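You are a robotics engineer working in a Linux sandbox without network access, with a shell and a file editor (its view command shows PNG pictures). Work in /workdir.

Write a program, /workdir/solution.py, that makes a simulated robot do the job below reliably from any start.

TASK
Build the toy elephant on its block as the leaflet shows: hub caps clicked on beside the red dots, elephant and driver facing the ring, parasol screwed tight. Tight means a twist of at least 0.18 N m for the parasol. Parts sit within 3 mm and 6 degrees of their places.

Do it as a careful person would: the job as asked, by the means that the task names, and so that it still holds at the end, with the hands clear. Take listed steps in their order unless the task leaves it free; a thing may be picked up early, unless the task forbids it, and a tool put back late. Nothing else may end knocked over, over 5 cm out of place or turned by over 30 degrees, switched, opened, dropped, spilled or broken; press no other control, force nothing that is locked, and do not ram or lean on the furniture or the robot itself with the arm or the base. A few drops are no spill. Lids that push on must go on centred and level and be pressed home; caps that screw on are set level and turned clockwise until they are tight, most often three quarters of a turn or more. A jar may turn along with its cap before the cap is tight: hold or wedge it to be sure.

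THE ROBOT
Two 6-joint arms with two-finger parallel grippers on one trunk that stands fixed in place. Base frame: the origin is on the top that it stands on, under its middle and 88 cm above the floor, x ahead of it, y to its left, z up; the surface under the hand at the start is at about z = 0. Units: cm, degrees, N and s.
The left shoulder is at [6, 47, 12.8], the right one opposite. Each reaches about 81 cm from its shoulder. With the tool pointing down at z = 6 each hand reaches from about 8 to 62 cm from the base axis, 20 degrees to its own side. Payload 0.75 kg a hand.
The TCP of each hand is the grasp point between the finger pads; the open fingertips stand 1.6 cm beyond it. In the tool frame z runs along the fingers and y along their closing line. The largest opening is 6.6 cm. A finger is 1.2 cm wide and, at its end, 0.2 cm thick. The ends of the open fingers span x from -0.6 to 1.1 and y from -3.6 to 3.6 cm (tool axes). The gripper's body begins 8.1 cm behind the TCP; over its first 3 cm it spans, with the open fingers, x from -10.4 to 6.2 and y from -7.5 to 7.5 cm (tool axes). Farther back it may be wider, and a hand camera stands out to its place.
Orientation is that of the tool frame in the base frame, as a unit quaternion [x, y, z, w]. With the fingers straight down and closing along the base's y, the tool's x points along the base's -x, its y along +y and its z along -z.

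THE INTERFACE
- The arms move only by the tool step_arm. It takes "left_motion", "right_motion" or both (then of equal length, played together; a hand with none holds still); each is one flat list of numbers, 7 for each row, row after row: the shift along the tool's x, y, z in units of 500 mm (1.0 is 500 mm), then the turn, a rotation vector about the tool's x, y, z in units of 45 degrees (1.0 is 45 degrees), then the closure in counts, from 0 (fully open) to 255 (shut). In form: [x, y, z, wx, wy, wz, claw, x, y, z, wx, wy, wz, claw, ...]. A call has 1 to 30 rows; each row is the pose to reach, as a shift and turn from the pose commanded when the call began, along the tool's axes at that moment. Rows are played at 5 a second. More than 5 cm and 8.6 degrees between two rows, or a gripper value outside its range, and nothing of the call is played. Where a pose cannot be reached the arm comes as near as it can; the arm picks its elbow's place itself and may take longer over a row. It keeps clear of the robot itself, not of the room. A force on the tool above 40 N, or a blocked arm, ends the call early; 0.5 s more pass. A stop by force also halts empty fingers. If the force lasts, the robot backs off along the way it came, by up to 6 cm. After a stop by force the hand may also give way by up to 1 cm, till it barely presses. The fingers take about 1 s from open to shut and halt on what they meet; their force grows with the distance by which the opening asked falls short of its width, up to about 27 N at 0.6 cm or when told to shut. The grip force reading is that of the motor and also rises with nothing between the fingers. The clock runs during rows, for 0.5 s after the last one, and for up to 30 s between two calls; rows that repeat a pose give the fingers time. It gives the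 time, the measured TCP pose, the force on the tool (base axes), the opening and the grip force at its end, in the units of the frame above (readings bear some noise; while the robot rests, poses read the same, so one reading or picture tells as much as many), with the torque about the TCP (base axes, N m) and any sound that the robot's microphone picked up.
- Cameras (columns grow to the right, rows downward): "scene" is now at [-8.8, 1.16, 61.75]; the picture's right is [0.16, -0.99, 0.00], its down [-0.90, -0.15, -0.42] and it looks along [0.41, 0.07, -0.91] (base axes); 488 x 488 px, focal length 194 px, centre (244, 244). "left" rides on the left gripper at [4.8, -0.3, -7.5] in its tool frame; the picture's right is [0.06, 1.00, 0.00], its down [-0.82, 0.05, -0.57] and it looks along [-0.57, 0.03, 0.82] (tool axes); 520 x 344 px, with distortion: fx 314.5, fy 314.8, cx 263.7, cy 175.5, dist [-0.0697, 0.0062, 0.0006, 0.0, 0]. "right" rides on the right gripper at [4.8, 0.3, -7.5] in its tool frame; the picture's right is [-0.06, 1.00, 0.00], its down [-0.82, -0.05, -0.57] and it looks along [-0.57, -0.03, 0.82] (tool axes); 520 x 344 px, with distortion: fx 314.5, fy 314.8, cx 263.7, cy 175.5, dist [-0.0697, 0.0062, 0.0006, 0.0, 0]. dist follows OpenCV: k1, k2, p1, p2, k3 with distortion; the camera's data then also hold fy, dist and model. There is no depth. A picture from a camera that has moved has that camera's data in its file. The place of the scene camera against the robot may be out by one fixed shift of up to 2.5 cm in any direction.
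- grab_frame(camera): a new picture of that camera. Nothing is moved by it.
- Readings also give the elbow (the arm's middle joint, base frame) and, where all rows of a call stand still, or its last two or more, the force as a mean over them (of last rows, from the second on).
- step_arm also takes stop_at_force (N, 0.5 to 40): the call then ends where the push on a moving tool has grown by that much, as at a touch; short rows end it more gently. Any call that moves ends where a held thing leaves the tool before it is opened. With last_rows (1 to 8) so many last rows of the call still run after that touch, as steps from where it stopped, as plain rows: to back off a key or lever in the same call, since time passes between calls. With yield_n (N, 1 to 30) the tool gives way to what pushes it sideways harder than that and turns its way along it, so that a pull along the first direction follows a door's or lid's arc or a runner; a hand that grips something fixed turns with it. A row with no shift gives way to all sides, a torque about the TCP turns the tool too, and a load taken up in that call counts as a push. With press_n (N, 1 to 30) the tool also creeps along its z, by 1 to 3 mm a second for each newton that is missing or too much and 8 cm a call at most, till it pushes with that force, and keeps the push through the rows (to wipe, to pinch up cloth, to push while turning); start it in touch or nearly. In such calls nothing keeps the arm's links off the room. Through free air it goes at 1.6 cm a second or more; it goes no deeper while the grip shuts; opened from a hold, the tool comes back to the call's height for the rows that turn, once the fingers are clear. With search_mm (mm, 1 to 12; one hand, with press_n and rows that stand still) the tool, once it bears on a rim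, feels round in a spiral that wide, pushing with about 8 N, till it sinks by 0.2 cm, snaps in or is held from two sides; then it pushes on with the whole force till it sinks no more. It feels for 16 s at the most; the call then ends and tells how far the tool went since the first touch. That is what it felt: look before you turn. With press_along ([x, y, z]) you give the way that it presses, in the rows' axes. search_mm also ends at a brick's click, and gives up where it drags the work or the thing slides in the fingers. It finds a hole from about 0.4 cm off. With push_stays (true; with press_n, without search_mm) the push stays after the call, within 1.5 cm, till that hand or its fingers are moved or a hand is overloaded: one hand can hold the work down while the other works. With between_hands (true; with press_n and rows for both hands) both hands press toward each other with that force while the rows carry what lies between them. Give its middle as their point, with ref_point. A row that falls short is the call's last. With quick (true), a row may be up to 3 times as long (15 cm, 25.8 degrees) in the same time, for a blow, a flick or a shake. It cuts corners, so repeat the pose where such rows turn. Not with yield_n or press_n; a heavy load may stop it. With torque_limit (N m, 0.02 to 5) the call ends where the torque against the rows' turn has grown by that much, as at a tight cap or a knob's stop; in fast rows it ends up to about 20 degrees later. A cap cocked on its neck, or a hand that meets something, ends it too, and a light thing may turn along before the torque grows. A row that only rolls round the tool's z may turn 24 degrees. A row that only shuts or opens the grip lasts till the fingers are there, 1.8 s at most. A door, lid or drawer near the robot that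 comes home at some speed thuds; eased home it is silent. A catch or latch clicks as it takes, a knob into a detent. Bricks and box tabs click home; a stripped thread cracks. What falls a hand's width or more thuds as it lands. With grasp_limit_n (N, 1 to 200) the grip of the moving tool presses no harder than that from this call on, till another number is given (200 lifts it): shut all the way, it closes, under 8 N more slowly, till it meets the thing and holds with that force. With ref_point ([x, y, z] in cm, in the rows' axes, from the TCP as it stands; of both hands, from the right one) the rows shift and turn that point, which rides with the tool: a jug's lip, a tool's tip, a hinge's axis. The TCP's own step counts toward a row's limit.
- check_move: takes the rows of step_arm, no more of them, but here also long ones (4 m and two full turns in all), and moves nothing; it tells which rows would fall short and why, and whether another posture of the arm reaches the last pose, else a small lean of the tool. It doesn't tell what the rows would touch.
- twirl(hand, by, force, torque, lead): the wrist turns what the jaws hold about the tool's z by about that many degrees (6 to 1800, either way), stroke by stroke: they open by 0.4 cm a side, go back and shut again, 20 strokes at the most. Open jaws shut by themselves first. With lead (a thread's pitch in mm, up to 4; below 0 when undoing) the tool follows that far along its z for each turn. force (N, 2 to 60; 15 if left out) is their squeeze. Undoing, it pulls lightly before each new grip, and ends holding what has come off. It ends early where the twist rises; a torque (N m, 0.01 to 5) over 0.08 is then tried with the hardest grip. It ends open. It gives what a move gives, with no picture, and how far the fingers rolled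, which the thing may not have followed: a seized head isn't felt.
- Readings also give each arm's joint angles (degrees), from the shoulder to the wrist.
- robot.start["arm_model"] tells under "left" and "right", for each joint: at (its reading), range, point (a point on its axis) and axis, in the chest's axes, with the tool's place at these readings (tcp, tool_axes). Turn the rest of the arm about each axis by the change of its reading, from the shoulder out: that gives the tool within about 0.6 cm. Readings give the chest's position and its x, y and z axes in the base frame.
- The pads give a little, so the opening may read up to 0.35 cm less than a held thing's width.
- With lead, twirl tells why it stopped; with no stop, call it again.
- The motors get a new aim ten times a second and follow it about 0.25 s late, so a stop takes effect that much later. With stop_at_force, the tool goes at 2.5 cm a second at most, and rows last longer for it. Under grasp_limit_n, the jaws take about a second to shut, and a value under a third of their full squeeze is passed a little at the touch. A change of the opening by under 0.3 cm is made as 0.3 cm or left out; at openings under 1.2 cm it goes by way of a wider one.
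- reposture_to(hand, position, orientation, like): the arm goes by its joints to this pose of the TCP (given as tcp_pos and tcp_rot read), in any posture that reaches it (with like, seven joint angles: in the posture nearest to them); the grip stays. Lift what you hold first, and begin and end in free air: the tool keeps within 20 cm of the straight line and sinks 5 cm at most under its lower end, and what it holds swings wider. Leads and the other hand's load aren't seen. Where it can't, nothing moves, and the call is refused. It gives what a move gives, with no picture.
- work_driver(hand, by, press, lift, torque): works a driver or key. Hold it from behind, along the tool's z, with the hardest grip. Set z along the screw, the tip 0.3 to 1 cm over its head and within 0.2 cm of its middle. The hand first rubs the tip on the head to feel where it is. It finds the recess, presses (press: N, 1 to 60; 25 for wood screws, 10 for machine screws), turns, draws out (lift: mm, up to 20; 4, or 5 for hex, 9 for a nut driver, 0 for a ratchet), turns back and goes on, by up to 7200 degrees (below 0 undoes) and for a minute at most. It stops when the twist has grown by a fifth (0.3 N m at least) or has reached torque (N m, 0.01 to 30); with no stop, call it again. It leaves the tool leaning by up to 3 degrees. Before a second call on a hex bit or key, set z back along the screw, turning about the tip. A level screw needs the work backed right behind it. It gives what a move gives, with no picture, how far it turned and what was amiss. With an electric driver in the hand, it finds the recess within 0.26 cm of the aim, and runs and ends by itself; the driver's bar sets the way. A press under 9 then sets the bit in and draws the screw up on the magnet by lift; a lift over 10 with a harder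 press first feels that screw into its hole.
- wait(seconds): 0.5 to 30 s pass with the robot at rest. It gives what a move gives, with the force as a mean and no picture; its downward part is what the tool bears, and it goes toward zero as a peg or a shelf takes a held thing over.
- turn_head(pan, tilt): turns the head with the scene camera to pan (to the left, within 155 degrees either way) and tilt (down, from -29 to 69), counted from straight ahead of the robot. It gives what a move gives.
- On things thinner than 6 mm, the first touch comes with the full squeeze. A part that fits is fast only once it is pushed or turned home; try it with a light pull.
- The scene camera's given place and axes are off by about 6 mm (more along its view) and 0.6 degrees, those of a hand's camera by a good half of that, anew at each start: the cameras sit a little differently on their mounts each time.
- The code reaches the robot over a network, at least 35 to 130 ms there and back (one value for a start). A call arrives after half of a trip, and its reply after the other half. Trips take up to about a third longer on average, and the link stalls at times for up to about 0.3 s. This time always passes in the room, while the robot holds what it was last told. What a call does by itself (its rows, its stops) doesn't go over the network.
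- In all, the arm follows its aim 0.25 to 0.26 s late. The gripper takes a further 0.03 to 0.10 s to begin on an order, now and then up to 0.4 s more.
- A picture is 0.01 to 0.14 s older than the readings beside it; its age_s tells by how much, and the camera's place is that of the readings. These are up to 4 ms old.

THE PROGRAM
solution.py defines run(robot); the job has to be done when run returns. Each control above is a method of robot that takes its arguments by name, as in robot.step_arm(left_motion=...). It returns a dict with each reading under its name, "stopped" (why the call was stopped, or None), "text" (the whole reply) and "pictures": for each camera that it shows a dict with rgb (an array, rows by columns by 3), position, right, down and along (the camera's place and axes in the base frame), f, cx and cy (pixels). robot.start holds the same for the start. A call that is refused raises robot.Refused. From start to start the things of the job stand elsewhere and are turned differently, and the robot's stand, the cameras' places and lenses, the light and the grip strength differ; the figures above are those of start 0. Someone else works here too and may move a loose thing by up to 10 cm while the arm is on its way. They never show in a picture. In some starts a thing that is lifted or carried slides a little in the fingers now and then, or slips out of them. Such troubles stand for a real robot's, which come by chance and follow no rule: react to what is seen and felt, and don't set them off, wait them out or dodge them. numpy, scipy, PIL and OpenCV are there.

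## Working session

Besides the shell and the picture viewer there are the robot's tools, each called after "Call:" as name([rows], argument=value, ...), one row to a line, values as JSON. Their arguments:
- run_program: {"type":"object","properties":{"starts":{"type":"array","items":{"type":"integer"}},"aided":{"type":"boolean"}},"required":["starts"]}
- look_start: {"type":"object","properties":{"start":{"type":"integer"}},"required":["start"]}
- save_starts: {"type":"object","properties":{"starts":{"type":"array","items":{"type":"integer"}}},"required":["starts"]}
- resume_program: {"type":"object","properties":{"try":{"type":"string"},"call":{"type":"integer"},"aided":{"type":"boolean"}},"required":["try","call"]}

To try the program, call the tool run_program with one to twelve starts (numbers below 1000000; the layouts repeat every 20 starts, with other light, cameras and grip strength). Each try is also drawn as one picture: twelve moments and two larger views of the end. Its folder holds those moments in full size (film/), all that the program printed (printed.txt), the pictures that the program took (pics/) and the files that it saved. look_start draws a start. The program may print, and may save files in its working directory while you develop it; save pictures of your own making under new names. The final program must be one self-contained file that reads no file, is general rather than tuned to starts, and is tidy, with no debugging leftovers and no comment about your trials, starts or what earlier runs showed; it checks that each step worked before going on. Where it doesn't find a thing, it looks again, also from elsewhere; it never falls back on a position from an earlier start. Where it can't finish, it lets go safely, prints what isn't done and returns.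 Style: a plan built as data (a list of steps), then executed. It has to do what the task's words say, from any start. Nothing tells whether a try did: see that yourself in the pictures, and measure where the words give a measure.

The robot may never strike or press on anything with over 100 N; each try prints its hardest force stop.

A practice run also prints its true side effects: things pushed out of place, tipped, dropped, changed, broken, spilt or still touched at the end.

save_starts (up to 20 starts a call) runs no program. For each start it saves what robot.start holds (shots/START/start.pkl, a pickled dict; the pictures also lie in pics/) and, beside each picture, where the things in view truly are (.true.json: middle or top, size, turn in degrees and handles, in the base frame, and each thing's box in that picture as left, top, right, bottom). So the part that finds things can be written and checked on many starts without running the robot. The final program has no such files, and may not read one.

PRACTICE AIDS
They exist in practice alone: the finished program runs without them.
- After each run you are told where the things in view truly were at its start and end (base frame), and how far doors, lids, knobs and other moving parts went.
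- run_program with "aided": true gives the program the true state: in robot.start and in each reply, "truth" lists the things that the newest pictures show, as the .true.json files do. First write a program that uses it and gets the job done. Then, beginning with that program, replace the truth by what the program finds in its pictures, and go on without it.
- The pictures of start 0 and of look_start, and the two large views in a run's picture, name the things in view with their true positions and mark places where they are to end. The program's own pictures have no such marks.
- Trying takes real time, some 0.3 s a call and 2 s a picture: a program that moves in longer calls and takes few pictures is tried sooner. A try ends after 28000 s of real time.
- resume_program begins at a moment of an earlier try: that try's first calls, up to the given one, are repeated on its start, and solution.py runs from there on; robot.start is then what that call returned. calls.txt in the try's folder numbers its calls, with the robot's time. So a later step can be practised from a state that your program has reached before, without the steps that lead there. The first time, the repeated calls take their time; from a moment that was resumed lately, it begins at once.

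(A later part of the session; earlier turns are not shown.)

```bash
cd /workdir; wc -l src/*; cat src/f_scene.py
```

```text
    88 src/a_geometry.py
   118 src/b_shapes.py
    65 src/c_kinematics.py
   159 src/c_models.py
   241 src/d_vision.py
   194 src/e_belief.py
   271 src/f_scene.py
   345 src/g_hand.py
   155 src/h_eyes.py
    92 src/i_grips.py
   195 src/j_handling.py
   321 src/k_builder.py
   160 src/l_builder.py
    21 src/m_plan.py
  2425 total
# ---------------------------------------------------------------- the things on the table

# spins: how many turns about z look alike (0 for a round thing); ups: the ways up that it can rest.
Kind = namedtuple("Kind", "solids spins ups")
KINDS = {
    "leaflet": Kind(leaflet_solids, 1, [Z]),
    "block": Kind(stand_solids, 1, [Z]),
    "cart": Kind(cart_solids, 1, [Z]),
    "rest": Kind(rest_solids, 1, [Z]),
    "rack": Kind(rack_solids, 1, [Z]),
    "holder": Kind(holder_solids, 4, [Z]),
    "elephant": Kind(elephant_solids, 1, [Z, (0.1, 1, 0), (0.1, -1, 0)]),
    "saddle": Kind(saddle_solids, 2, [Z, -Z, X, Y]),
    "parasol": Kind(parasol_solids, 0, [X, (0.64, 0, -0.77), (0.94, 0, 0.35)]),
    "seat": Kind(seat_solids, 0, [Z, -Z, (1, 0, 0.17)]),
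    "driver": Kind(driver_solids, 1, [Z, -X, (-0.1, 1, 0), (-0.1, -1, 0), (-0.7, 0.7, 0), (-0.7, -0.7, 0),
                                      (0.97, 0, 0.25)]),
    "axle": Kind(axle_solids, 0, [(0.97, 0, -0.25), Z]),
    "wheel": Kind(wheel_solids, 0, [Z, X]),
    "cap": Kind(cap_solids, 0, [X, Z]),
}

# Where the fixtures hold the parts: the fixture, the part's pose in it, and its play in cm and degrees.
ENDS = {"front": -1, "rear": 1}
STEADY = ("leaflet", "block", "cart")
NESTS = {"cart": ("block", np.eye(4), (0.1, 0.08, 0.02), (0.1, 0.1, 0.8)),
         "parasol": ("holder", shift(0, 0, 0.62), (0.08, 0.08, 0.04), (2, 2, 0))}
for end, sign in ENDS.items():
    NESTS[f"{end} axle"] = ("rest", shift(-4.0, 3.4 * sign, 3.0) @ ry(90), (0.04, 0.06, 0.25), (0.8, 0.8, 0))
    NESTS[f"{end} wheel"] = ("rack", shift(3.0, 3.4 * sign, 3.0) @ ry(90), (0.06, 0.1, 0.12), (2, 2.5, 0))
    NESTS[f"{end} cap"] = ("rack", shift(-2.42, 3.4 * sign, 3.0) @ ry(-90), (0.05, 0.06, 0.15), (2, 1, 0))

JOINT_OFFSETS = np.diag([1.0, 1.0, 1.0, 2.2, 2.2, 2.2]) ** 2


class Thing(Node):
    def __init__(self, name):
        super().__init__()
        self.name, self.kind = name, KINDS[name.split()[-1]]
        self.shape = shape_of(self.kind.solids)
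        self.found, self.new, self.confirmed, self.fit = False, True, False, None
        self.slid, self.last_seen = np.zeros(3), None

    @property
    def middle(self):
        return apply(self.pose, self.shape.middle)

    def resting(self, up):
        """Its pose on the table with this way up, and with its middle over the origin."""
        pose = turn_onto(up, Z) if angle_between(up, Z) < 179 else rx(180)
        return shift(*-apply(pose, self.shape.middle)[:2], -apply(pose, self.shape.vertices)[:, 2].min()) @ pose

    def on_table(self, pose, aside, yaw):
        """The covariance of this pose on the table, when it may have slid and turned so much."""
        upright = self.kind.ups[0] is Z and pose[2, 2] > 0.99
        height, tilt = (0.02, 0.15) if upright else (0.1, 4)
        return spread_about(self.shape.middle, spread_of((aside, aside, height), (tilt, tilt, yaw), pose[:3, :3].T))


class Camera(Node):
    """A camera on its mount, which sits a little off the place that the robot reports."""

    def __init__(self, name, mount, parent=None):
        super().__init__(mount, parent)
        self.name, self.mount, self.table_tint = name, mount, None


class Scene(Belief):
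    """The things, the hands and the cameras, as the pictures have shown them."""

    def __init__(self):
        super().__init__()
        self.hands, self.sounds = {}, ""
        names = ["leaflet", "block", "rest", "rack", "elephant", "saddle", "holder", "parasol", "seat", "driver"]
        names += [name for name in NESTS if name not in names]
        self.things = {name: self.add(Thing(name)) for name in names}

    def __getitem__(self, name):
        return self.things[name]

    @property
    def wall(self):
        """How far ahead the wall is, before which the leaflet stands."""
        return self["leaflet"].pose[0, 3] + 9.5 if self["leaflet"].found else np.inf

    def heard(self, sound):
        """Whether this sound has come since it was last asked for."""
        came, self.sounds = sound in self.sounds, self.sounds.replace(sound, "")
        return came

    def family(self, thing):
        """A thing and all that rides on it."""
        riders = [other for other in self.things.values() if other.parent is thing and other.found]
        return [thing] + [member for rider in riders for member in self.family(rider)]

    def forget(self, thing):
        """Takes a thing, and all that it holds, as no longer found."""
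        for member in self.family(thing):
            member.found = member.confirmed = False

    def nest(self, part, doubt=1):
        """Takes a part to lie in its place in its fixture."""
        fixture, pose, *play = NESTS[part.name]
        self.reset(part, self[fixture], pose, doubt * spread_of(*play))
        part.found, part.new = True, False

    def obstacles(self, but=()):
        """The robot's mast and the things that are found, as (shape, pose)."""
        things = [thing for thing in self.things.values() if thing.found and thing not in but]
        return [(shape_of(mast_solids), np.eye(4)), *((thing.shape, thing.pose) for thing in things)]

    def bodies(self, camera, but=(), everything=False):
        """All that may hide something from a camera, as (shape, pose in the camera's frame)."""
        bodies = self.obstacles(but)
        for hand in self.hands.values():
            bodies.append((hand.fingers, hand.tool.pose))
            if hand.camera is not camera:
                bodies.append((shape_of(hand_solids), hand.tool.pose))
        view = inv(camera.pose)
        return [(shape, view @ pose) for shape, pose in bodies
                if everything or apply(view @ pose, shape.middle)[2] > -shape.radius]

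    def fit(self, camera, picture, node, shape, others, slack):
        """Fits a node's shape to a picture; gives the fit and a function that takes it in."""
        pose, slopes, spread = self.relative(camera, node)
        spread = spread + viewing_error(shape, pose) + slack
        fit = align(picture, shape, pose, spread, others)

        def accept():
            self.loosen(node, slack)
            self.learn(slopes, spread, fit.change, fit.spread)
        return fit, accept

    def measure(self, camera, picture, thing, slack=None):
        """Whether a picture shows the thing where it should be; None if too little of it could show."""
        others = self.bodies(camera, [thing])
        fit, accept = self.fit(camera, picture, thing, thing.shape, others, 0)
        for scale in (0.2, 1):
            if slack is not None and fit.share < SURE_SHARE + 0.15 * (scale < 1):
                loose, accept_loose = self.fit(camera, picture, thing, thing.shape, others, scale * slack)
                if loose.share > fit.share + 0.07:
                    fit, accept = loose, accept_loose
        thing.fit = fit
        if fit.points < 25:
            return None
        if fit.share > LEAST_SHARE:
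            accept()
        return bool(fit.share > LEAST_SHARE)

    def find_turn(self, camera, picture, thing):
        """Tries a thing at all turns about its axis and takes the best; tells by how much that turned it."""
        pose, others = inv(camera.pose) @ thing.pose, self.bodies(camera, [thing])
        spread = spread_of((0.15, 0.15, 0.06), (0.5, 0.5, 5))
        fits = {angle: align(picture, thing.shape, pose @ rz(angle), spread, others) for angle in range(-180, 180, 12)}
        angle = max(fits, key=lambda angle: fits[angle].share)
        self.reset(thing, thing.parent, thing.local @ rz(angle + fits[angle].change[5]), 2 * spread)
        self.measure(camera, picture, thing)
        return angle

    def in_view(self, camera, picture):
        """The things near enough to be measured in a picture, those that show best first."""
        shown = {}
        for thing in self.things.values():
            pose = inv(camera.pose) @ thing.pose
            middle = apply(pose, thing.shape.middle)
            size = thing.shape.radius / norm(middle) * picture.focal[0]
            if thing.found and thing.name != "leaflet" and 2 < middle[2] < 42 \
                    and picture.inside(picture.project(middle), -size / 3):
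                shown[thing] = size * picture.inside(picture.project(apply(pose, thing.shape.skin[0][:200]))).mean()
        return sorted(shown, key=shown.get, reverse=True)

    def unsettle(self):
        """Takes the arms and all on the table to be less well known than it seemed."""
        for hand in self.hands.values():
            self.loosen(hand.linkage, JOINT_OFFSETS / 4)
        for thing in self.things.values():
            if thing.found and thing.parent is None:
                self.loosen(thing, thing.on_table(thing.pose, 0.6, 2))

    def measure_all(self, camera, picture, slacks):
        """Measures all that a picture shows. A false match spoils those after it, in this picture and in later
        ones, so a poor result is tried anew with others going first, and with less trust in what is known."""
        things, before, trials = self.in_view(camera, picture), self.state(), []
        for first, doubting in ((0, False), (0, True), (1, False), (2, False), (1, True)):
            self.restore(before)
            if doubting:
                self.unsettle()
            seen = {thing: self.measure(camera, picture, thing, slacks.get(thing))
                    for thing in things[first:] + things[:first]}
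            support = sum(thing.fit.support for thing in things if seen[thing])
            trials.append((0.9 * support - 25 if doubting else support, seen, self.state()))
            if sum(thing.fit.points * max(GOOD_SHARE - thing.fit.share, 0) for thing in things) < 20:
                break
        _, seen, state = max(trials, key=lambda trial: trial[0])
        self.restore(state)
        return seen

    def match(self, camera, picture, thing, riders):
        """The best match for a thing that holds these riders, in all of a picture that nothing else explains."""
        shape = Shape(*thing.shape.solids,
                      *(placed(local, solid) for rider, local in riders for solid in rider.shape.solids))
        others = self.bodies(camera, [thing, *(rider for rider, _ in riders)])
        taken = shadow(picture, others, 1) | ~picture.table_area(camera.pose)
        view, matches, trials = inv(camera.pose), [], []
        rests = [rz(yaw) @ thing.resting(up) for up in thing.kind.ups
                 for spins in [thing.kind.spins if abs(up[2]) == 1 else 1]
                 for yaw in (np.arange(0, 360 / spins, 15) if spins else [0])]
        for place, distance in seeds(picture, camera.pose, shape, taken):
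            matcher = Matcher(picture, shape, distance, taken)
            reach = 0.7 * shape.radius / distance * picture.focal[0] + 2
            matches += [matcher.slide_level(camera.pose, shift(*place[:2], 0) @ rest, reach) for rest in rests]
        for score, pose in sorted(matches, key=lambda match: -match[0]):
            if len(trials) < 6 and score > 0 and all(apart(pose, trial.pose) for trial in trials):
                spread = thing.on_table(pose, 0.006 * norm(pose[:3, 3] - camera.pose[:3, 3]), 6)
                fit = align(picture, shape, view @ pose, spread + 9 * viewing_error(shape, view @ pose), others)
                tiny = shape.radius / norm(pose[:3, 3] - camera.pose[:3, 3]) * picture.focal[0] < 9
                usual = 1.0 if angle_between(pose[2, :3], thing.kind.ups[0]) < 5 or not thing.new else 0.7
                trials.append(Match(score * usual * (0.25 if tiny else fit.share ** 2), pose, fit, riders, tiny))
        return max(trials, key=lambda trial: trial.score, default=None)

    def search(self, camera, picture, thing, surely=False):
        """Looks for a thing anywhere on the table; with `surely`, only a clear match will do."""
        nested = [(self[name], nest[1]) for name, nest in NESTS.items()
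                  if nest[0] == thing.name and (self[name].new or self[name].parent is thing)]
        choices = [nested] + [[]] * (thing.name == "holder" and bool(nested))
        matches = [self.match(camera, picture, thing, choice) for choice in choices]
        best = max(filter(None, matches), key=lambda match: match.score, default=None)
        if best is None or best.fit.share < (0 if best.tiny else LEAST_SHARE) \
                or surely and (best.fit.share < SURE_SHARE + 0.1 or best.fit.points < 60):
            return False
        self.reset(thing, None, best.pose, thing.on_table(best.pose, 10, 30))
        pose, slopes, before = self.relative(camera, thing)
        gain = before @ inv(before + best.fit.spread + viewing_error(thing.shape, pose))
        self.learn(slopes, before + 1e-8 * np.eye(6), gain @ best.fit.change, before - gain @ before)
        thing.found, thing.new, thing.fit = True, False, best.fit
        for rider, _ in nested:
            rider.found, rider.new, rider.parent = False, True, None
        for rider, _ in best.riders:
            self.nest(rider)
            rider.confirmed = True
        return True


Match = namedtuple("Match", "score pose fit riders tiny")
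GOOD_SHARE, SURE_SHARE, LEAST_SHARE, HEAD_SHARE = 0.6, 0.5, 0.38, 0.3


def apart(pose, other):
    step = twist_of(inv(pose) @ other)
    return norm(step[:3]) > 1.5 or norm(step[3:]) > 25


def seeds(picture, camera, shape, taken):
    """Places on the table where a picture has unexplained patches of a shape's colours, with their distances."""
    shares = np.bincount(shape.skin[1], minlength=8) / len(shape.skin[1])
    colours = [colour for colour in range(HOLE) if shares[colour] > 0.1]
    evidence = picture.likeness[colours].max(0) * ~taken
    height = shape.middle[2] - shape.vertices[:, 2].min()
    size = shape.radius / camera[2, 3] * picture.focal[0] * 0.8
    evidence = cv2.GaussianBlur(evidence, (0, 0), max(size / 2.5, 1)) - cv2.GaussianBlur(evidence, (0, 0), size)
    found, best = [], evidence.max()
    for _ in range(30):
        _, peak, _, pixel = cv2.minMaxLoc(evidence)
        if peak < max(0.04, 0.25 * best) or len(found) == 10:
            break
        cv2.circle(evidence, pixel, int(size) + 2, 0, -1)
        place = on_level(camera, picture.rays(pixel), min(height, 4))
        found.append((place, norm(place - camera[:3, 3])))
    return found
```

```bash
cd /workdir; cat src/k_builder.py
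```

```text
# ---------------------------------------------------------------- fitting the parts

# A part goes to `seat` on `base`, the last `travel` cm along `way` (both in the base's frame); `tip` enters first.
# The fingers need `gap` more room than the part there. With `backed`, the other hand holds the base against the
# push. Once let go, the part may stand `proud` by so much; `finish` tells how it is made fast. A `keyed` part looks
# nearly round but goes on only the right way round. A screw may drag along the part that it `clamps`, which
# is therefore set a little `askew`.
Step = namedtuple("Step", "part base seat way travel tip gap backed proud finish keyed clamps askew",
                  defaults=[0.0, False, 0.25, None, False, None, 0.0])
Misfit = namedtuple("Misfit", "left aside turned")
CART_PLAY = spread_of((0.06, 0.06, 0.01), (0.1, 0.1, 0.7))
HOVER, NEARLY = 0.9, 0.3
FINGERTIPS = np.array(list(product((-0.15, 0.85), (-0.15, 0.15), [1.6])))
THREAD = 1470  # degrees by which the parasol turns until it meets the seat
FREE_TWISTS = [0.05] * 8  # N m that it is taken to need while it runs freely, until more of that is felt
TIGHT, FIRM = 0.4, 0.58  # N m over that
TWIST_RATE = 0.015  # N m that a degree adds on the seat


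def twist_needed(turned):
    """More is asked of a twist that comes too early for the seat, or that grows slowly as the parts give."""
    return TIGHT if -70 < turned - THREAD < 55 or turned > THREAD + 170 else FIRM


class Fitter(Handler):
    """Puts parts in their places."""

    def __init__(self, robot, plan):
        super().__init__(robot)
        self.steps = {step.part: step for step in plan}
        self.screwed, self.twists = 0, list(FREE_TWISTS)

    def is_on(self, step):
        part = self.scene[step.part]
        return part.found and part.parent is self.scene[step.base]

    def base_pose(self, step):
        """Where a step's base is, or will be once it is fitted and pushed home itself."""
        below = self.steps.get(step.base)
        if below and not self.is_on(below):
            return self.seat_pose(below)
        return shift(self.misfit(below).left * self.way_in(below) if step.backed else 0) @ self.scene[step.base].pose

    def seat_pose(self, step, left=0.0):
        return self.base_pose(step) @ shift(-step.way * left) @ step.seat

    def way_in(self, step):
        return self.base_pose(step)[:3, :3] @ step.way

    def way_out(self, step):
        return -(step.travel + HOVER) * self.way_in(step)

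    def misfit(self, step, point=(0, 0, 0)):
        """How far a part has yet to go, how a point of it lies off that line, and by how much it is turned."""
        part, seat = self.scene[step.part], self.scene[step.base].pose @ step.seat
        pose = max((inv(seat) @ part.pose @ turned for turned in look_alikes(part)), key=np.trace)
        off, way = apply(pose, point) - point, step.way @ step.seat[:3, :3]
        aside = seat[:3, :3] @ (off - way * (off @ way))
        return Misfit(-off @ way, aside, norm(twist_of(pose)[3:5 + bool(part.kind.spins)]))

    def place_costs(self, step):
        return self.costs_at(self.scene[step.part], self.seat_pose(step, NEARLY), self.way_out(step), step.gap)

    def clear_way(self, part, pose, way, gap, stays=None):
        """Moves aside what hinders the hand that takes a part to or from a pose."""
        scene = self.scene
        loose = [thing for thing in scene.things.values() if thing.found and thing.parent is None
                 and thing.name not in STEADY and thing not in (part, stays)]
        hold = best_hold(part, self.costs_at(part, pose, way, gap, list(chain(*map(scene.family, loose)))))
        if hold.cost == np.inf:
            raise Trouble(f"no hand reaches the {part.name} or its place")
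        plain = best_hold(part, self.costs_at(part, pose, way, gap))
        hold = plain if plain.cost < hold.cost + 2 else hold
        tool = pose @ hold.turned @ hold.grip.pose
        tools = np.array([shift(way * share) @ tool for share in np.linspace(0, 1, 16)])
        load = (part, inv(hold.grip.pose))
        middles, radii = hold.hand.balls(hold.hand.joints_to(tools), hold.grip.width + PICK_GAP, load)
        for thing in loose:
            bodies = [(member.shape, member.pose) for member in scene.family(thing) if member is not part]
            room = room_among(bodies, middles, radii, 1).min()
            if room < 0.25:
                moved = self.slide_aside(thing, middles, radii) if thing.name in FIXTURES \
                    else self.relay(thing, self.place_costs(self.steps[thing.name]))
                if not moved and room < 0.05:
                    raise Trouble(f"the {thing.name} cannot be moved out of the way")

    def withdraw(self, hand, step):
        """Tries the held part with a light pull and, if it comes, draws it off its base; tells whether it came."""
        before = self.misfit(step).left
        hand.glide(shift(-1.1 * self.way_in(step)) @ hand.tool.pose, 0.15)
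        self.scene.loosen(self.scene["cart"], CART_PLAY * 4)
        self.watch(hand)
        left = self.misfit(step).left
        if left < before + 0.7:
            return False
        self.scene.heard("pop")
        if left < step.travel + HOVER:
            hand.glide(shift(self.way_out(step) + left * self.way_in(step)) @ hand.tool.pose, 0.2)
        return True

    def fetch(self, step):
        """Takes a part in a grip with which it can be fitted, and with its way free; gives the hand."""
        part = self.scene[step.part]
        self.clear_way(part, self.seat_pose(step, NEARLY), self.way_out(step), step.gap)
        place_costs = self.place_costs(step)
        if self.is_on(step):
            pick_costs = self.costs_at(part, part.pose, self.way_out(step), step.gap)
            return self.grasp(part, best_hold(part, pick_costs, place_costs))
        for enough in (best_hold(part, place_costs).cost + 6, *[np.inf] * 3):
            if step.keyed:
                self.eyes.study(part)
            if best_hold(part, self.costs_at(part, part.pose)).cost == np.inf:
                self.clear_way(part, part.pose, LIFT, PICK_GAP, stays=part.parent)
            hold = best_hold(part, self.costs_at(part, part.pose), place_costs)
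            if hold.cost < enough or not self.relay(part, place_costs, unless=hold.cost - 5):
                break
        return self.pick(part, hold)

    def brace(self, hand, step):
        """Sets a hand's shut fingertips behind a fitted axle's hub; gives a function that pushes there."""
        axle, way = self.scene[step.part], self.way_in(step)
        grid = np.array(list(product(range(-40, 41, 20), range(30, 71, 10), range(-90, 91, 45))))
        turns = [rz(heading(way) + aside) @ ry(-lean) @ DOWN @ rz(spin) for aside, lean, spin in grid]

        def tool(turned, left):
            reach = FINGERTIPS @ (way @ turned[:3, :3])
            touch = FINGERTIPS[reach > reach.max() - 0.05].mean(0)
            return shift(apply(self.seat_pose(step, left), (0, 0, -0.5))) @ turned @ shift(-touch)

        joints = hand.joints_to(np.array([[tool(turned, left) for turned in turns] for left in (0, 0.6, 4)]))
        room = np.min([hand.clearance(joints[0], 0, but=list(self.scene.things.values()), most=4) - 2,
                       2.5 * hand.clearance(joints[0], 0, but=[axle], alone=True),
                       2.5 * hand.clearance(joints[1], 0, alone=True),
                       hand.clearance(joints[2], FULL_OPENING, most=1.5)], 0)
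        costs = hand.awkwardness(joints).max(0) + abs(grid - (0, 50, 0)) @ (0.08, 0.04, 0.02)
        costs += np.where(room > 0.3, 4 * np.maximum(1.5 - room, 0), np.inf)
        if costs.min() == np.inf:
            raise Trouble(f"the {hand.side} hand cannot get behind the {axle.name}")
        turned = turns[costs.argmin()]
        self.scene.loosen(axle, spread_of((0.02, 0.02, 0.5), 0.2))
        hand.travel_to(hand.joints_to(tool(turned, max(self.misfit(step).left, 0) + 4)), opening=FULL_OPENING)
        self.see(hand, axle)
        nearer = np.array([tool(turned, self.misfit(step).left + gap) for gap in (4, 2.8, 2, 1.2)])
        rooms = hand.clearance(hand.joints_to(nearer), most=1.0, alone=True)
        hand.settle(nearer[np.count_nonzero(np.minimum.accumulate(rooms[1:]) > 0.6)], within=0.2)
        self.see(hand, axle)
        hand.grip(0)
        hand.settle(tool(turned, self.misfit(step).left + 0.8), within=0.2)
        hand.glide(tool(turned, -0.1), 0.12, free=False, force=way * 2)
        depth = (tool(turned, 0) - hand.tool.pose)[:3, 3] @ way
        if depth > 0.6:
            raise Trouble(f"the {axle.name} does not go home")
        if hand.error_at(tool(turned, depth), FINGERTIPS[0])[0] > 0.25:
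            hand.settle(tool(turned, depth + 0.4), within=0.15, pace=0.15)

        def back(force):
            hand.glide(tool(turned, depth), 0.12, free=False, force=way * force)
            self.scene.loosen(self.scene["cart"], CART_PLAY * 4)

        back(4)
        spin = rz(heading((inv(step.seat) @ axle.local)[:, 0]))
        self.scene.reset(axle, axle.parent, step.seat @ spin, spread_about((0, 0, 3.7), spread_of(0.04, (0.6, 0.6, 0))))
        return back

    def unbrace(self, hand, step):
        hand.relax()
        hand.glide(shift(-2.5 * self.way_in(step)) @ hand.tool.pose, 0.25)
        hand.grip(FULL_OPENING)
        self.scene.loosen(self.scene["cart"], CART_PLAY)
        self.eyes.look(hand)

    def mate(self, hand, step):
        """Brings the held part to its place and pushes it on."""
        part, base = hand.held, self.scene[step.base]
        turned = rz(step.askew) @ self.best_turn(hand, self.seat_pose(step, NEARLY), self.way_out(step))
        back, observer, aside = None, None, np.zeros(3)

        def tool(left):
            return shift(aside) @ self.seat_pose(step, left) @ turned @ inv(part.local)

        def line_up(left, within, pace):
            hand.settle(tool(left), apply(part.local @ inv(turned), step.tip), within, pace)
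            self.watch(hand, observer)

        def push(left, force=0.0):
            hand.glide(tool(max(left, -0.15)), 0.12, free=False, force=self.way_in(step) * force)
            self.scene.loosen(self.scene["cart"], CART_PLAY)
            self.watch(hand, observer)
            return self.misfit(step).left

        def probe(left):
            if hand.clearance(hand.joints_to(tool(NEARLY)), alone=True)[0] < -0.2:
                raise Trouble(f"the {part.name} has turned in the fingers")
            left = push(left)
            if hand.reply["stopped"]:
                raise Trouble(f"the {part.name} is blocked on its way in")
            return left

        def enter(offsets):
            """Pushes the tip in; if it butts on the rim, slides it to these offsets round the spot."""
            aside[:] = 0
            line_up(step.travel + 0.3, 0.08, 0.15)
            if norm(self.misfit(step, step.tip).aside) > 0.15:
                line_up(step.travel + 0.3, 0.08, 0.15)
            stall = probe(step.travel - 0.6)
            if stall < step.travel - 0.25:
                return True
            middle = -self.misfit(step, step.tip).aside
            for offset in offsets:
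                aside[:] = middle + self.seat_pose(step)[:3, :2] @ offset
                if probe(stall - 0.45) < stall - 0.27:
                    aside[:] = self.misfit(step, step.tip).aside
                    return True
            return False

        self.scene.heard("snap")
        self.screwed, self.twists = 0, list(FREE_TWISTS)
        above = hand.joints_to(np.array([shift(0, 0, up) @ tool(step.travel + HOVER) for up in (1.5, 0.7, 0)]))
        hand.travel_to(above[np.minimum(joint_room(above), 3).argmax()], 1.2)
        self.watch(hand)
        if step.backed:
            back = self.brace(hand.other, self.steps[step.base])
            self.watch(hand)
        line_up(step.travel + 0.8, 0.2, 0.3)
        for size in (0.2 * step.backed, 0.2, 0.33):
            if enter([(0, 0), *size * circle(int(32 * size))] if size else []):
                break
            if step.travel < 1.6 and not step.backed and not observer:
                entry = apply(self.seat_pose(step, step.travel), step.tip)
                observer = self.eyes.go_and_see(entry, 19, 35, unit(entry - hand.camera.pose[:3, 3]), [part, base])
        else:
            raise Trouble(f"the {part.name} does not go in")
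        for left in np.arange(step.travel - 4.8, -4.4, -4.2):
            push(left)
        if step.finish == "click" and not self.scene.heard("snap"):
            for force in (6, 10, 14, 17, 20):
                back(force + 4)
                if self.scene.heard("snap"):
                    return
                push(self.misfit(step).left - 0.1, force)
                if self.scene.heard("snap"):
                    return
                if hand.reply["stopped"]:
                    break
            back(0)
            if self.withdraw(hand, step):
                raise Trouble(f"the {part.name} does not click on")

    def plan_strokes(self, part):
        """The hold, and the arc from there in degrees, with which a hand best turns a part clockwise."""
        grips, turns, options = grips_of(part), look_alikes(part), []
        for hand, costs in self.costs_at(part, part.pose, Z, 1.2).items():
            for count in range(2, 11, 2):
                worst = np.max([np.roll(costs, k, 1) for k in range(count + 1)], 0)
                totals = worst + 2 * np.array([[grip.cost] for grip in grips]) + 24 / count
                grip, first = np.unravel_index(totals.argmin(), totals.shape)
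                options.append((Hold(totals.min(), hand, grips[grip], turns[first]), 10 * count))
        return min(options, key=lambda option: option[0].cost)

    def screw(self, step):
        """Turns a part that stands on its thread, stroke by stroke, until it is tight."""
        part = self.scene[step.part]
        hold, arc = self.plan_strokes(part)
        hand, spin = hold.hand, rz(heading(part.local[:, 0])) @ hold.turned

        def stroke(*span):
            seat = self.seat_pose(step, self.misfit(step).left) @ spin
            return hand.joints_to(np.array([seat @ rz(-angle) @ hold.grip.pose for angle in range(*span)]))

        def twist_missing():
            return twist_needed(self.screwed) - self.twists[-1] + np.median(self.twists)

        def turn_on():
            """Turns through one stroke, in steps that get shorter as the twist grows; tells whether it got tight."""
            angle = 0
            while angle < arc:
                end = min(angle + 2 * int(np.clip(twist_missing() / TWIST_RATE, 8, 28) / 2), arc)
                if not hand.follow(stroke(angle + 2, end + 1, 2), 1.1, free=False, force=-3 * Z):
                    raise Trouble(f"the {hand.side} hand was stopped as it turned the {part.name}")
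                axis, self.screwed, angle = hand.tool.pose[:3, 2], self.screwed + end - angle, end
                self.twists.append(hand.torque @ axis / axis[2])
                if twist_missing() < 0:
                    return True
            return False

        self.approach(part, hold)
        for _ in range(2200 // arc):
            hand.settle(hand.pose_at(stroke(1)[0]), within=0.12)
            hand.grip(0)
            if abs(hand.opening - hold.grip.width) > 0.45:
                raise Trouble(f"the fingers missed the {part.name}")
            tight = turn_on()
            hand.relax()
            hand.grip(FULL_OPENING)
            self.scene.loosen(self.scene["cart"], CART_PLAY)
            self.scene.loosen(part, spread_of((0.02, 0.02, 0.06), (0.3, 0.3, 0)))
            if tight:
                return hand.glide(hand.tool.pose @ shift(0, 0, -STAND_OFF), 0.25)
            hand.follow(stroke(arc, -1, -2))
            self.see(hand, part)
        raise Trouble(f"the {part.name} does not get tight")

    def turn_back(self, step):
        """Turns a fitted part back into its place, once the cart's play is taken up; tells whether it could."""
        part = self.scene[step.part]
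        hold = best_hold(part, self.costs_at(part, part.pose, 0.1 * Z))
        if hold.cost == np.inf:
            return False
        hand = self.grasp(part, hold)
        for _ in range(8):
            self.watch(hand)
            seat = self.seat_pose(step)
            angle = min((heading((inv(part.pose @ turned) @ seat)[:, 0]) for turned in look_alikes(part)), key=abs)
            if abs(angle) < 1.5:
                break
            hand.glide(seat @ rz(np.clip(1.3 * angle, -5, 5)) @ inv(seat) @ hand.tool.pose, 0.15, free=False)
            self.scene.loosen(self.scene["cart"], CART_PLAY * 16)
        self.let_go(hand, self.scene[step.base])
        return True
```

```bash
cd /workdir; cat src/l_builder.py src/m_plan.py
```

```text
# ---------------------------------------------------------------- carrying out a plan

TRIES = 7


class Builder(Fitter):
    """Works through the steps in their order, checks each, and makes good what goes wrong."""

    def __init__(self, robot, plan):
        super().__init__(robot, plan)
        self.done = set()

    def sits(self, step, proud=0.25):
        left, aside, turned = self.misfit(step)
        return self.is_on(step) and left < proud and norm(aside) < 0.3 and turned < 6

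    def inspect(self, step):
        """Looks at a fitted part from its side; one that is gone counts as lost."""
        part = self.scene[step.part]
        hand = self.eyes.go_and_see(part.middle, 17 + part.shape.radius, 45, self.way_in(step), self.scene.family(part))
        self.scene.loosen(part, spread_of((0.03, 0.03, 0.1), (0.5, 0.5, 2)))
        part.confirmed = not hand or self.eyes.look(hand, {part: SLIDE}).get(part) is not False
        if not part.confirmed:
            self.done -= {member.name for member in self.scene.family(part)}
            self.scene.forget(part)

    def take_stock(self):
        """Looks again at all that is in doubt; gives the next step, if there is one."""
        if self.scene.heard("pop"):
            self.done -= {name for name, step in self.steps.items() if step.finish == "click"}
            raise Trouble("something was heard to come loose")
        self.eyes.survey()
        for step in self.steps.values():
            if self.is_on(step) and not self.scene[step.part].confirmed:
                self.inspect(step)
                if not self.is_on(step):
                    self.eyes.survey()
        return next((step for step in self.steps.values() if step.part not in self.done), None)

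    def leave(self, hand, step):
        """Lets go of a part that holds on its base."""
        if step.finish == "click":
            self.done.add(step.part)
        self.let_go(hand, self.scene[step.base])

    def tighten(self, step):
        """Screws a part tight; if that drags round the part that it clamps, turns that back and tightens anew."""
        clamped = self.steps[step.clamps]
        self.screw(step)
        self.scene.loosen(self.scene[clamped.part], spread_of(0.05, (0.5, 0.5, 4)))
        self.inspect(step)
        if self.misfit(clamped).turned > 5 and self.turn_back(clamped):
            self.screw(step)

    def carry_out(self, step):
        part, was_on = self.scene[step.part], self.is_on(step)
        if step.finish == "click" or not self.sits(step, step.proud):
            hand = self.fetch(step)
            loose = not was_on or self.withdraw(hand, step)
            if loose:
                self.mate(hand, step)
            self.leave(hand, step)
            if loose and step.backed:
                self.unbrace(hand.other, self.steps[step.base])
            self.scene.loosen(part, spread_of(0.08, 1))
            if not self.eyes.look(hand, {part: SLIDE}).get(part) or not self.sits(step, step.proud):
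                self.inspect(step)
            if not self.sits(step, step.proud) and step.part not in self.done:
                raise Trouble(f"the {part.name} does not sit in its place")
        if step.finish == "screw":
            self.tighten(step)
        self.done.add(step.part)
        for hand in self.hands:
            hand.mishaps.clear()

    def note_loss(self, hand):
        """Takes a thing that has left the fingers to be on its base, back where it came from, or lost."""
        scene, thing = self.scene, hand.held
        step, nest = self.steps[thing.name], NESTS.get(thing.name)
        hand.held, thing.confirmed = None, False
        for pose in (thing.last_seen, thing.pose):
            scene.reset(thing, None, pose, SLIDE)
            left, aside, _ = self.misfit(step)
            left *= self.way_in(step)[2] > -0.9
            if norm(aside) < 0.6 and left < step.travel:
                return scene.reset(thing, scene[step.base], shift(-step.way * left) @ step.seat, spread_of(0.15, 2))
            if nest and norm((pose - scene[nest[0]].pose @ nest[1])[:2, 3]) < 2.5:
                return scene.nest(thing, 4)
        scene.forget(thing)

    def free_hands(self):
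        """Gets both hands empty and out of the work."""
        for hand in self.hands:
            if hand.held and hand.held.name in FIXTURES:
                self.let_go(hand)
            if hand.holds():
                step = self.steps[hand.held.name]
                left, aside, _ = self.misfit(step, step.tip)
                if left < step.travel + HOVER / 2 and norm(aside) < 1.5 and not self.withdraw(hand, step):
                    self.leave(hand, step)
            if hand.held and not hand.holds():
                self.note_loss(hand)
        for hand in sorted(self.hands, key=Hand.holds):
            if hand.held:
                self.set_aside(hand)
            hand.retreat()

    def give_up(self, hand):
        """Lowers what a hand still holds until it touches, lets go of it and backs off."""
        with suppress(Trouble):
            if hand.held:
                drop = min(apply(hand.held.pose, hand.held.shape.vertices)[:, 2].min(), hand.tool.pose[2, 3] - 1)
                hand.glide(shift(0, 0, -drop) @ hand.tool.pose, 0.15, free=False, stop_at_force=10)
        with suppress(Trouble):
            if hand.held:
                self.let_go(hand)
            hand.retreat()

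    def doubt(self, step):
        """Marks a part and its fixture to be looked at again, and the hands' postures to be avoided."""
        for hand in self.hands:
            hand.mishaps.append(hand.joints)
        part = self.scene[step.part]
        part.confirmed = False
        if part.parent in map(self.scene.__getitem__, FIXTURES):
            part.parent.confirmed = False

    def look_over(self):
        """Tells whether all the parts are still there."""
        for step in self.steps.values():
            if self.is_on(step):
                self.inspect(step)
        return len(self.done) == len(self.steps)

    def build(self):
        """Tells what is not done in the end."""
        step, setbacks = None, Counter()
        for hand in self.hands:
            hand.take_aim(PARKED, like=np.insert(PARKED, 2, 0).tolist())
        while max(setbacks.values(), default=0) < TRIES:
            try:
                self.free_hands()
                step = self.take_stock()
                if step:
                    self.carry_out(step)
                elif self.look_over():
                    break
            except Trouble as trouble:
                print(f"Setback: {trouble}.")
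                setbacks[step and step.part] += 1
                if step:
                    self.doubt(step)
        try:
            self.free_hands()
        except Trouble:
            for hand in self.hands:
                self.give_up(hand)
        return [name for name, step in self.steps.items() if name not in self.done or not self.sits(step, 0.3)]


# ---------------------------------------------------------------- the plan

PLAN = [
    *(Step(f"{end} axle", "cart", shift(4.42 * sign, 3.7, -1.35) @ rx(90), -Y, 8.35, (0, 0, 8.87), gap=-0.4, proud=0.8)
      for end, sign in ENDS.items()),
    *(Step(f"{end} wheel", f"{end} axle", shift(0, 0, 7.42), -Z, 1.95, (0, 0, -0.5), backed=True, proud=0.4)
      for end in ENDS),
    *(Step(f"{end} cap", f"{end} axle", shift(0, 0, 7.97), -Z, 0.9, (0, 0, 0), backed=True, finish="click")
      for end in ENDS),
    Step("elephant", "cart", shift(0.19, 0, 0), -Z, 0.5, (0, 0, -0.5)),
    Step("saddle", "elephant", shift(0.1, 0, 7.83), -Z, 1.52, (0, 0, 0), askew=2.5),
    Step("seat", "elephant", shift(0.1, 0, 8.1), -Z, 1.25, (0, 0, 0)),
    Step("driver", "elephant", shift(-4.83, 0, 8.4), -Z, 0.68, (0, 0, 0), keyed=True),
    Step("parasol", "elephant", shift(0.12, 0, 8.45), -Z, 0.91, (0, 0, 0), proud=0.58, finish="screw",
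         clamps="saddle"),
]


def run(robot):
    undone = Builder(robot, PLAN).build()
    print(f"Not done: {', '.join(undone)}." if undone else "The toy elephant is built.")
```

```bash
cd /workdir; cat src/h_eyes.py
```

```text
# ---------------------------------------------------------------- looking

DOWN = np.diag([-1.0, 1, -1, 1])


class Eyes:
    """Takes the pictures and keeps the scene true to them."""

    def __init__(self, robot, scene):
        self.robot, self.scene = robot, scene
        self.hands = list(scene.hands.values())
        self.head = scene.add(Camera("scene", np.eye(4)), spread_of(1.4, 0.5))
        self.finger_looks = dict.fromkeys(SIDES, 0)

    def picture(self, camera):
        picture = Picture(self.robot.grab_frame(camera=camera.name)["pictures"][camera.name])
        if camera is self.head:
            camera.local, camera.mount = picture.read_pose @ inv(camera.mount) @ camera.local, picture.read_pose
        else:
            self.scene.hands[camera.name].take_pose(picture.read_pose @ inv(camera.mount))
        if camera.table_tint is None:
            camera.table_tint = picture.measure_table()
        picture.table_tint = camera.table_tint
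        return picture

    def look(self, hand, slacks=None):
        """Measures all that a hand's camera shows; tells for each thing whether it was there."""
        scene, camera = self.scene, hand.camera
        picture = self.last = self.picture(camera)
        if not hand.held and self.finger_looks[hand.side] < 4:
            fit, accept = scene.fit(camera, picture, hand.tool, hand.fingers, [], 0)
            if fit.share > 0.3:
                self.finger_looks[hand.side] += 1
                accept()
        seen = scene.measure_all(camera, picture, slacks or {})
        for thing, there in seen.items():
            if thing.fit.points > 40 and not LEAST_SHARE - 0.06 < thing.fit.share < SURE_SHARE:
                thing.confirmed = there or (thing.confirmed and thing.name in STEADY)
        return seen

    def viewpoints(self, hands, point, distance, elevation, across, hidden):
        """Postures from which a hand's camera sees a point, as (hand, joints), the best first."""
        options = []
        grid = np.array(list(product(range(0, 360, 15), (-24, -12, 0, 12, 24), (1, 1.25, 1.6))))
        for hand in hands:
            mount = hand.camera.local
            poses = np.array([shift(point) @ rz(turned) @ ry(elevation + raised - 55) @ DOWN
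                              @ shift(-mount[:3, 3] - mount[:3, 2] * distance * far) for turned, raised, far in grid])
            joints = hand.joints_to(poses)
            costs = hand.awkwardness(joints) + abs(grid[:, 1]) / 15 + 4 * (grid[:, 2] - 1)
            costs += 0.004 * np.nan_to_num(travel(hand.joints, joints))
            costs += 5 * ((poses @ mount)[:, :3, 2] @ across) ** 2
            options += [(cost, hand, j, pose @ mount) for cost, j, pose in zip(costs, joints, poses) if cost < np.inf]
        for _, hand, joints, camera in sorted(options, key=lambda option: option[0]):
            blockers = [(shape, inv(camera) @ hand.camera.pose @ pose)
                        for shape, pose in self.scene.bodies(hand.camera, hidden, everything=True)
                        if shape is not hand.fingers or pose[2, 3] > 12]
            if not covered(apply(inv(camera), [point]), blockers, 0.5)[0] and hand.clearance(joints)[0] > 2.0:
                yield hand, joints

    def go_and_see(self, point, distance, elevation, across=np.zeros(3), hidden=(), hands=None):
        """Brings a free hand's camera to bear on a point, if it can across some direction; gives that hand."""
        free = [hand for hand in hands or self.hands if not hand.held]
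        for hand, joints in islice(self.viewpoints(free, point, distance, elevation, across, hidden), 6):
            with suppress(NoWay):
                hand.travel_to(joints, 2.0, opening=FULL_OPENING)
                return hand
        return None

    def overview(self, tilt=58):
        """A picture of the whole table, with the hands out of the way."""
        for hand in self.hands:
            hand.park()
        if abs(self.hands[0].reply["head pan, tilt"] - np.array([0, tilt])).max() > 2:
            self.hands[0].call("turn_head", pan=0, tilt=tilt)
        return self.picture(self.head)

    def confirm(self, thing):
        """Has a close look at where a thing should be, and for it round about."""
        view = dict(point=thing.middle, distance=19 + thing.shape.radius, elevation=55, hidden=self.scene.family(thing))
        nearest = min(self.hands, key=lambda hand: norm(SHOULDER[hand.side] - thing.middle))
        nearest.other.park()
        hand = self.go_and_see(**view, hands=[nearest])
        if not hand:
            nearest.park()
            hand = self.go_and_see(**view)
        thing.confirmed = False
        if hand:
            seen = self.look(hand, {thing: thing.on_table(thing.pose, 0.5, 10)})
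            nested = bool(thing.parent and seen.get(thing))
            thing.confirmed |= nested and thing.name in STEADY
            if not thing.confirmed and self.scene.search(hand.camera, self.last, thing, surely=nested):
                self.look(hand)
            else:
                thing.confirmed |= nested
        if not thing.confirmed:
            self.scene.forget(thing)
        return thing.confirmed

    def study(self, thing):
        """Looks closely at a nearly round thing from its side, to tell which way it faces."""
        for _ in range(3):
            hand = self.go_and_see(thing.middle, 14, 60, thing.pose[:3, 0], [thing])
            if not hand or not self.look(hand, {thing: thing.on_table(thing.pose, 0.4, 5)}).get(thing):
                return
            if abs(self.scene.find_turn(hand.camera, self.last, thing)) < 30:
                return

    def survey(self):
        """Finds everything on the table, or makes sure that it is still where it was."""
        scene = self.scene
        picture = self.overview()
        loose = [thing for thing in scene.things.values() if thing not in scene.family(scene["cart"])[1:]]
        for thing in loose:
            if thing.found and thing.parent is None and thing.name not in STEADY:
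                fit = scene.fit(self.head, picture, thing, thing.shape, scene.bodies(self.head, [thing]), 0)[0]
                thing.confirmed &= fit.points < 20 or fit.share > HEAD_SHARE
        for thing in loose:
            if not thing.found and (thing.name not in NESTS or thing.name == "parasol"):
                scene.search(self.head, picture, thing)
        for thing in sorted(loose[1:], key=lambda thing: (thing.parent is not None, thing.middle[1])):
            if thing.found and not thing.confirmed:
                self.confirm(thing)
        for thing in loose:
            if not thing.found:
                self.hunt(thing)

    def hunt(self, thing):
        """Looks for a thing that is not where it was, from the head and then with the hands."""
        scene, last_place = self.scene, None if thing.new else thing.middle
        scene.forget(thing)
        if thing.name in NESTS and thing.last_seen is None and scene[NESTS[thing.name][0]].found:
            scene.nest(thing, 4)
            if self.confirm(thing):
                return
        picture = self.overview()
        if scene.search(self.head, picture, thing) and (thing.name == "leaflet" or self.confirm(thing)):
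            return
        taken = shadow(picture, scene.bodies(self.head), 1) | ~picture.table_area(self.head.pose)
        places = [place for place, _ in seeds(picture, self.head.pose, thing.shape, taken)][:3]
        grid = [np.array([x, y, 0.0]) for x in (10, 27, 44) for y in range(-38, 39, 19) if np.hypot(x, y) > 12]
        if last_place is not None:
            places = [last_place * (1, 1, 0), *places]
            grid.sort(key=lambda place: norm(place - last_place))
        for place in places + grid:
            nearest = min(self.hands, key=lambda hand: norm(SHOULDER[hand.side] - place))
            nearest.other.park()
            hand = self.go_and_see(place + Z, 30, 70, hands=[nearest])
            if hand:
                self.look(hand)
                if scene.search(hand.camera, self.last, thing) and self.confirm(thing):
                    return
        raise Trouble(f"the {thing.name} is nowhere to be seen")
```

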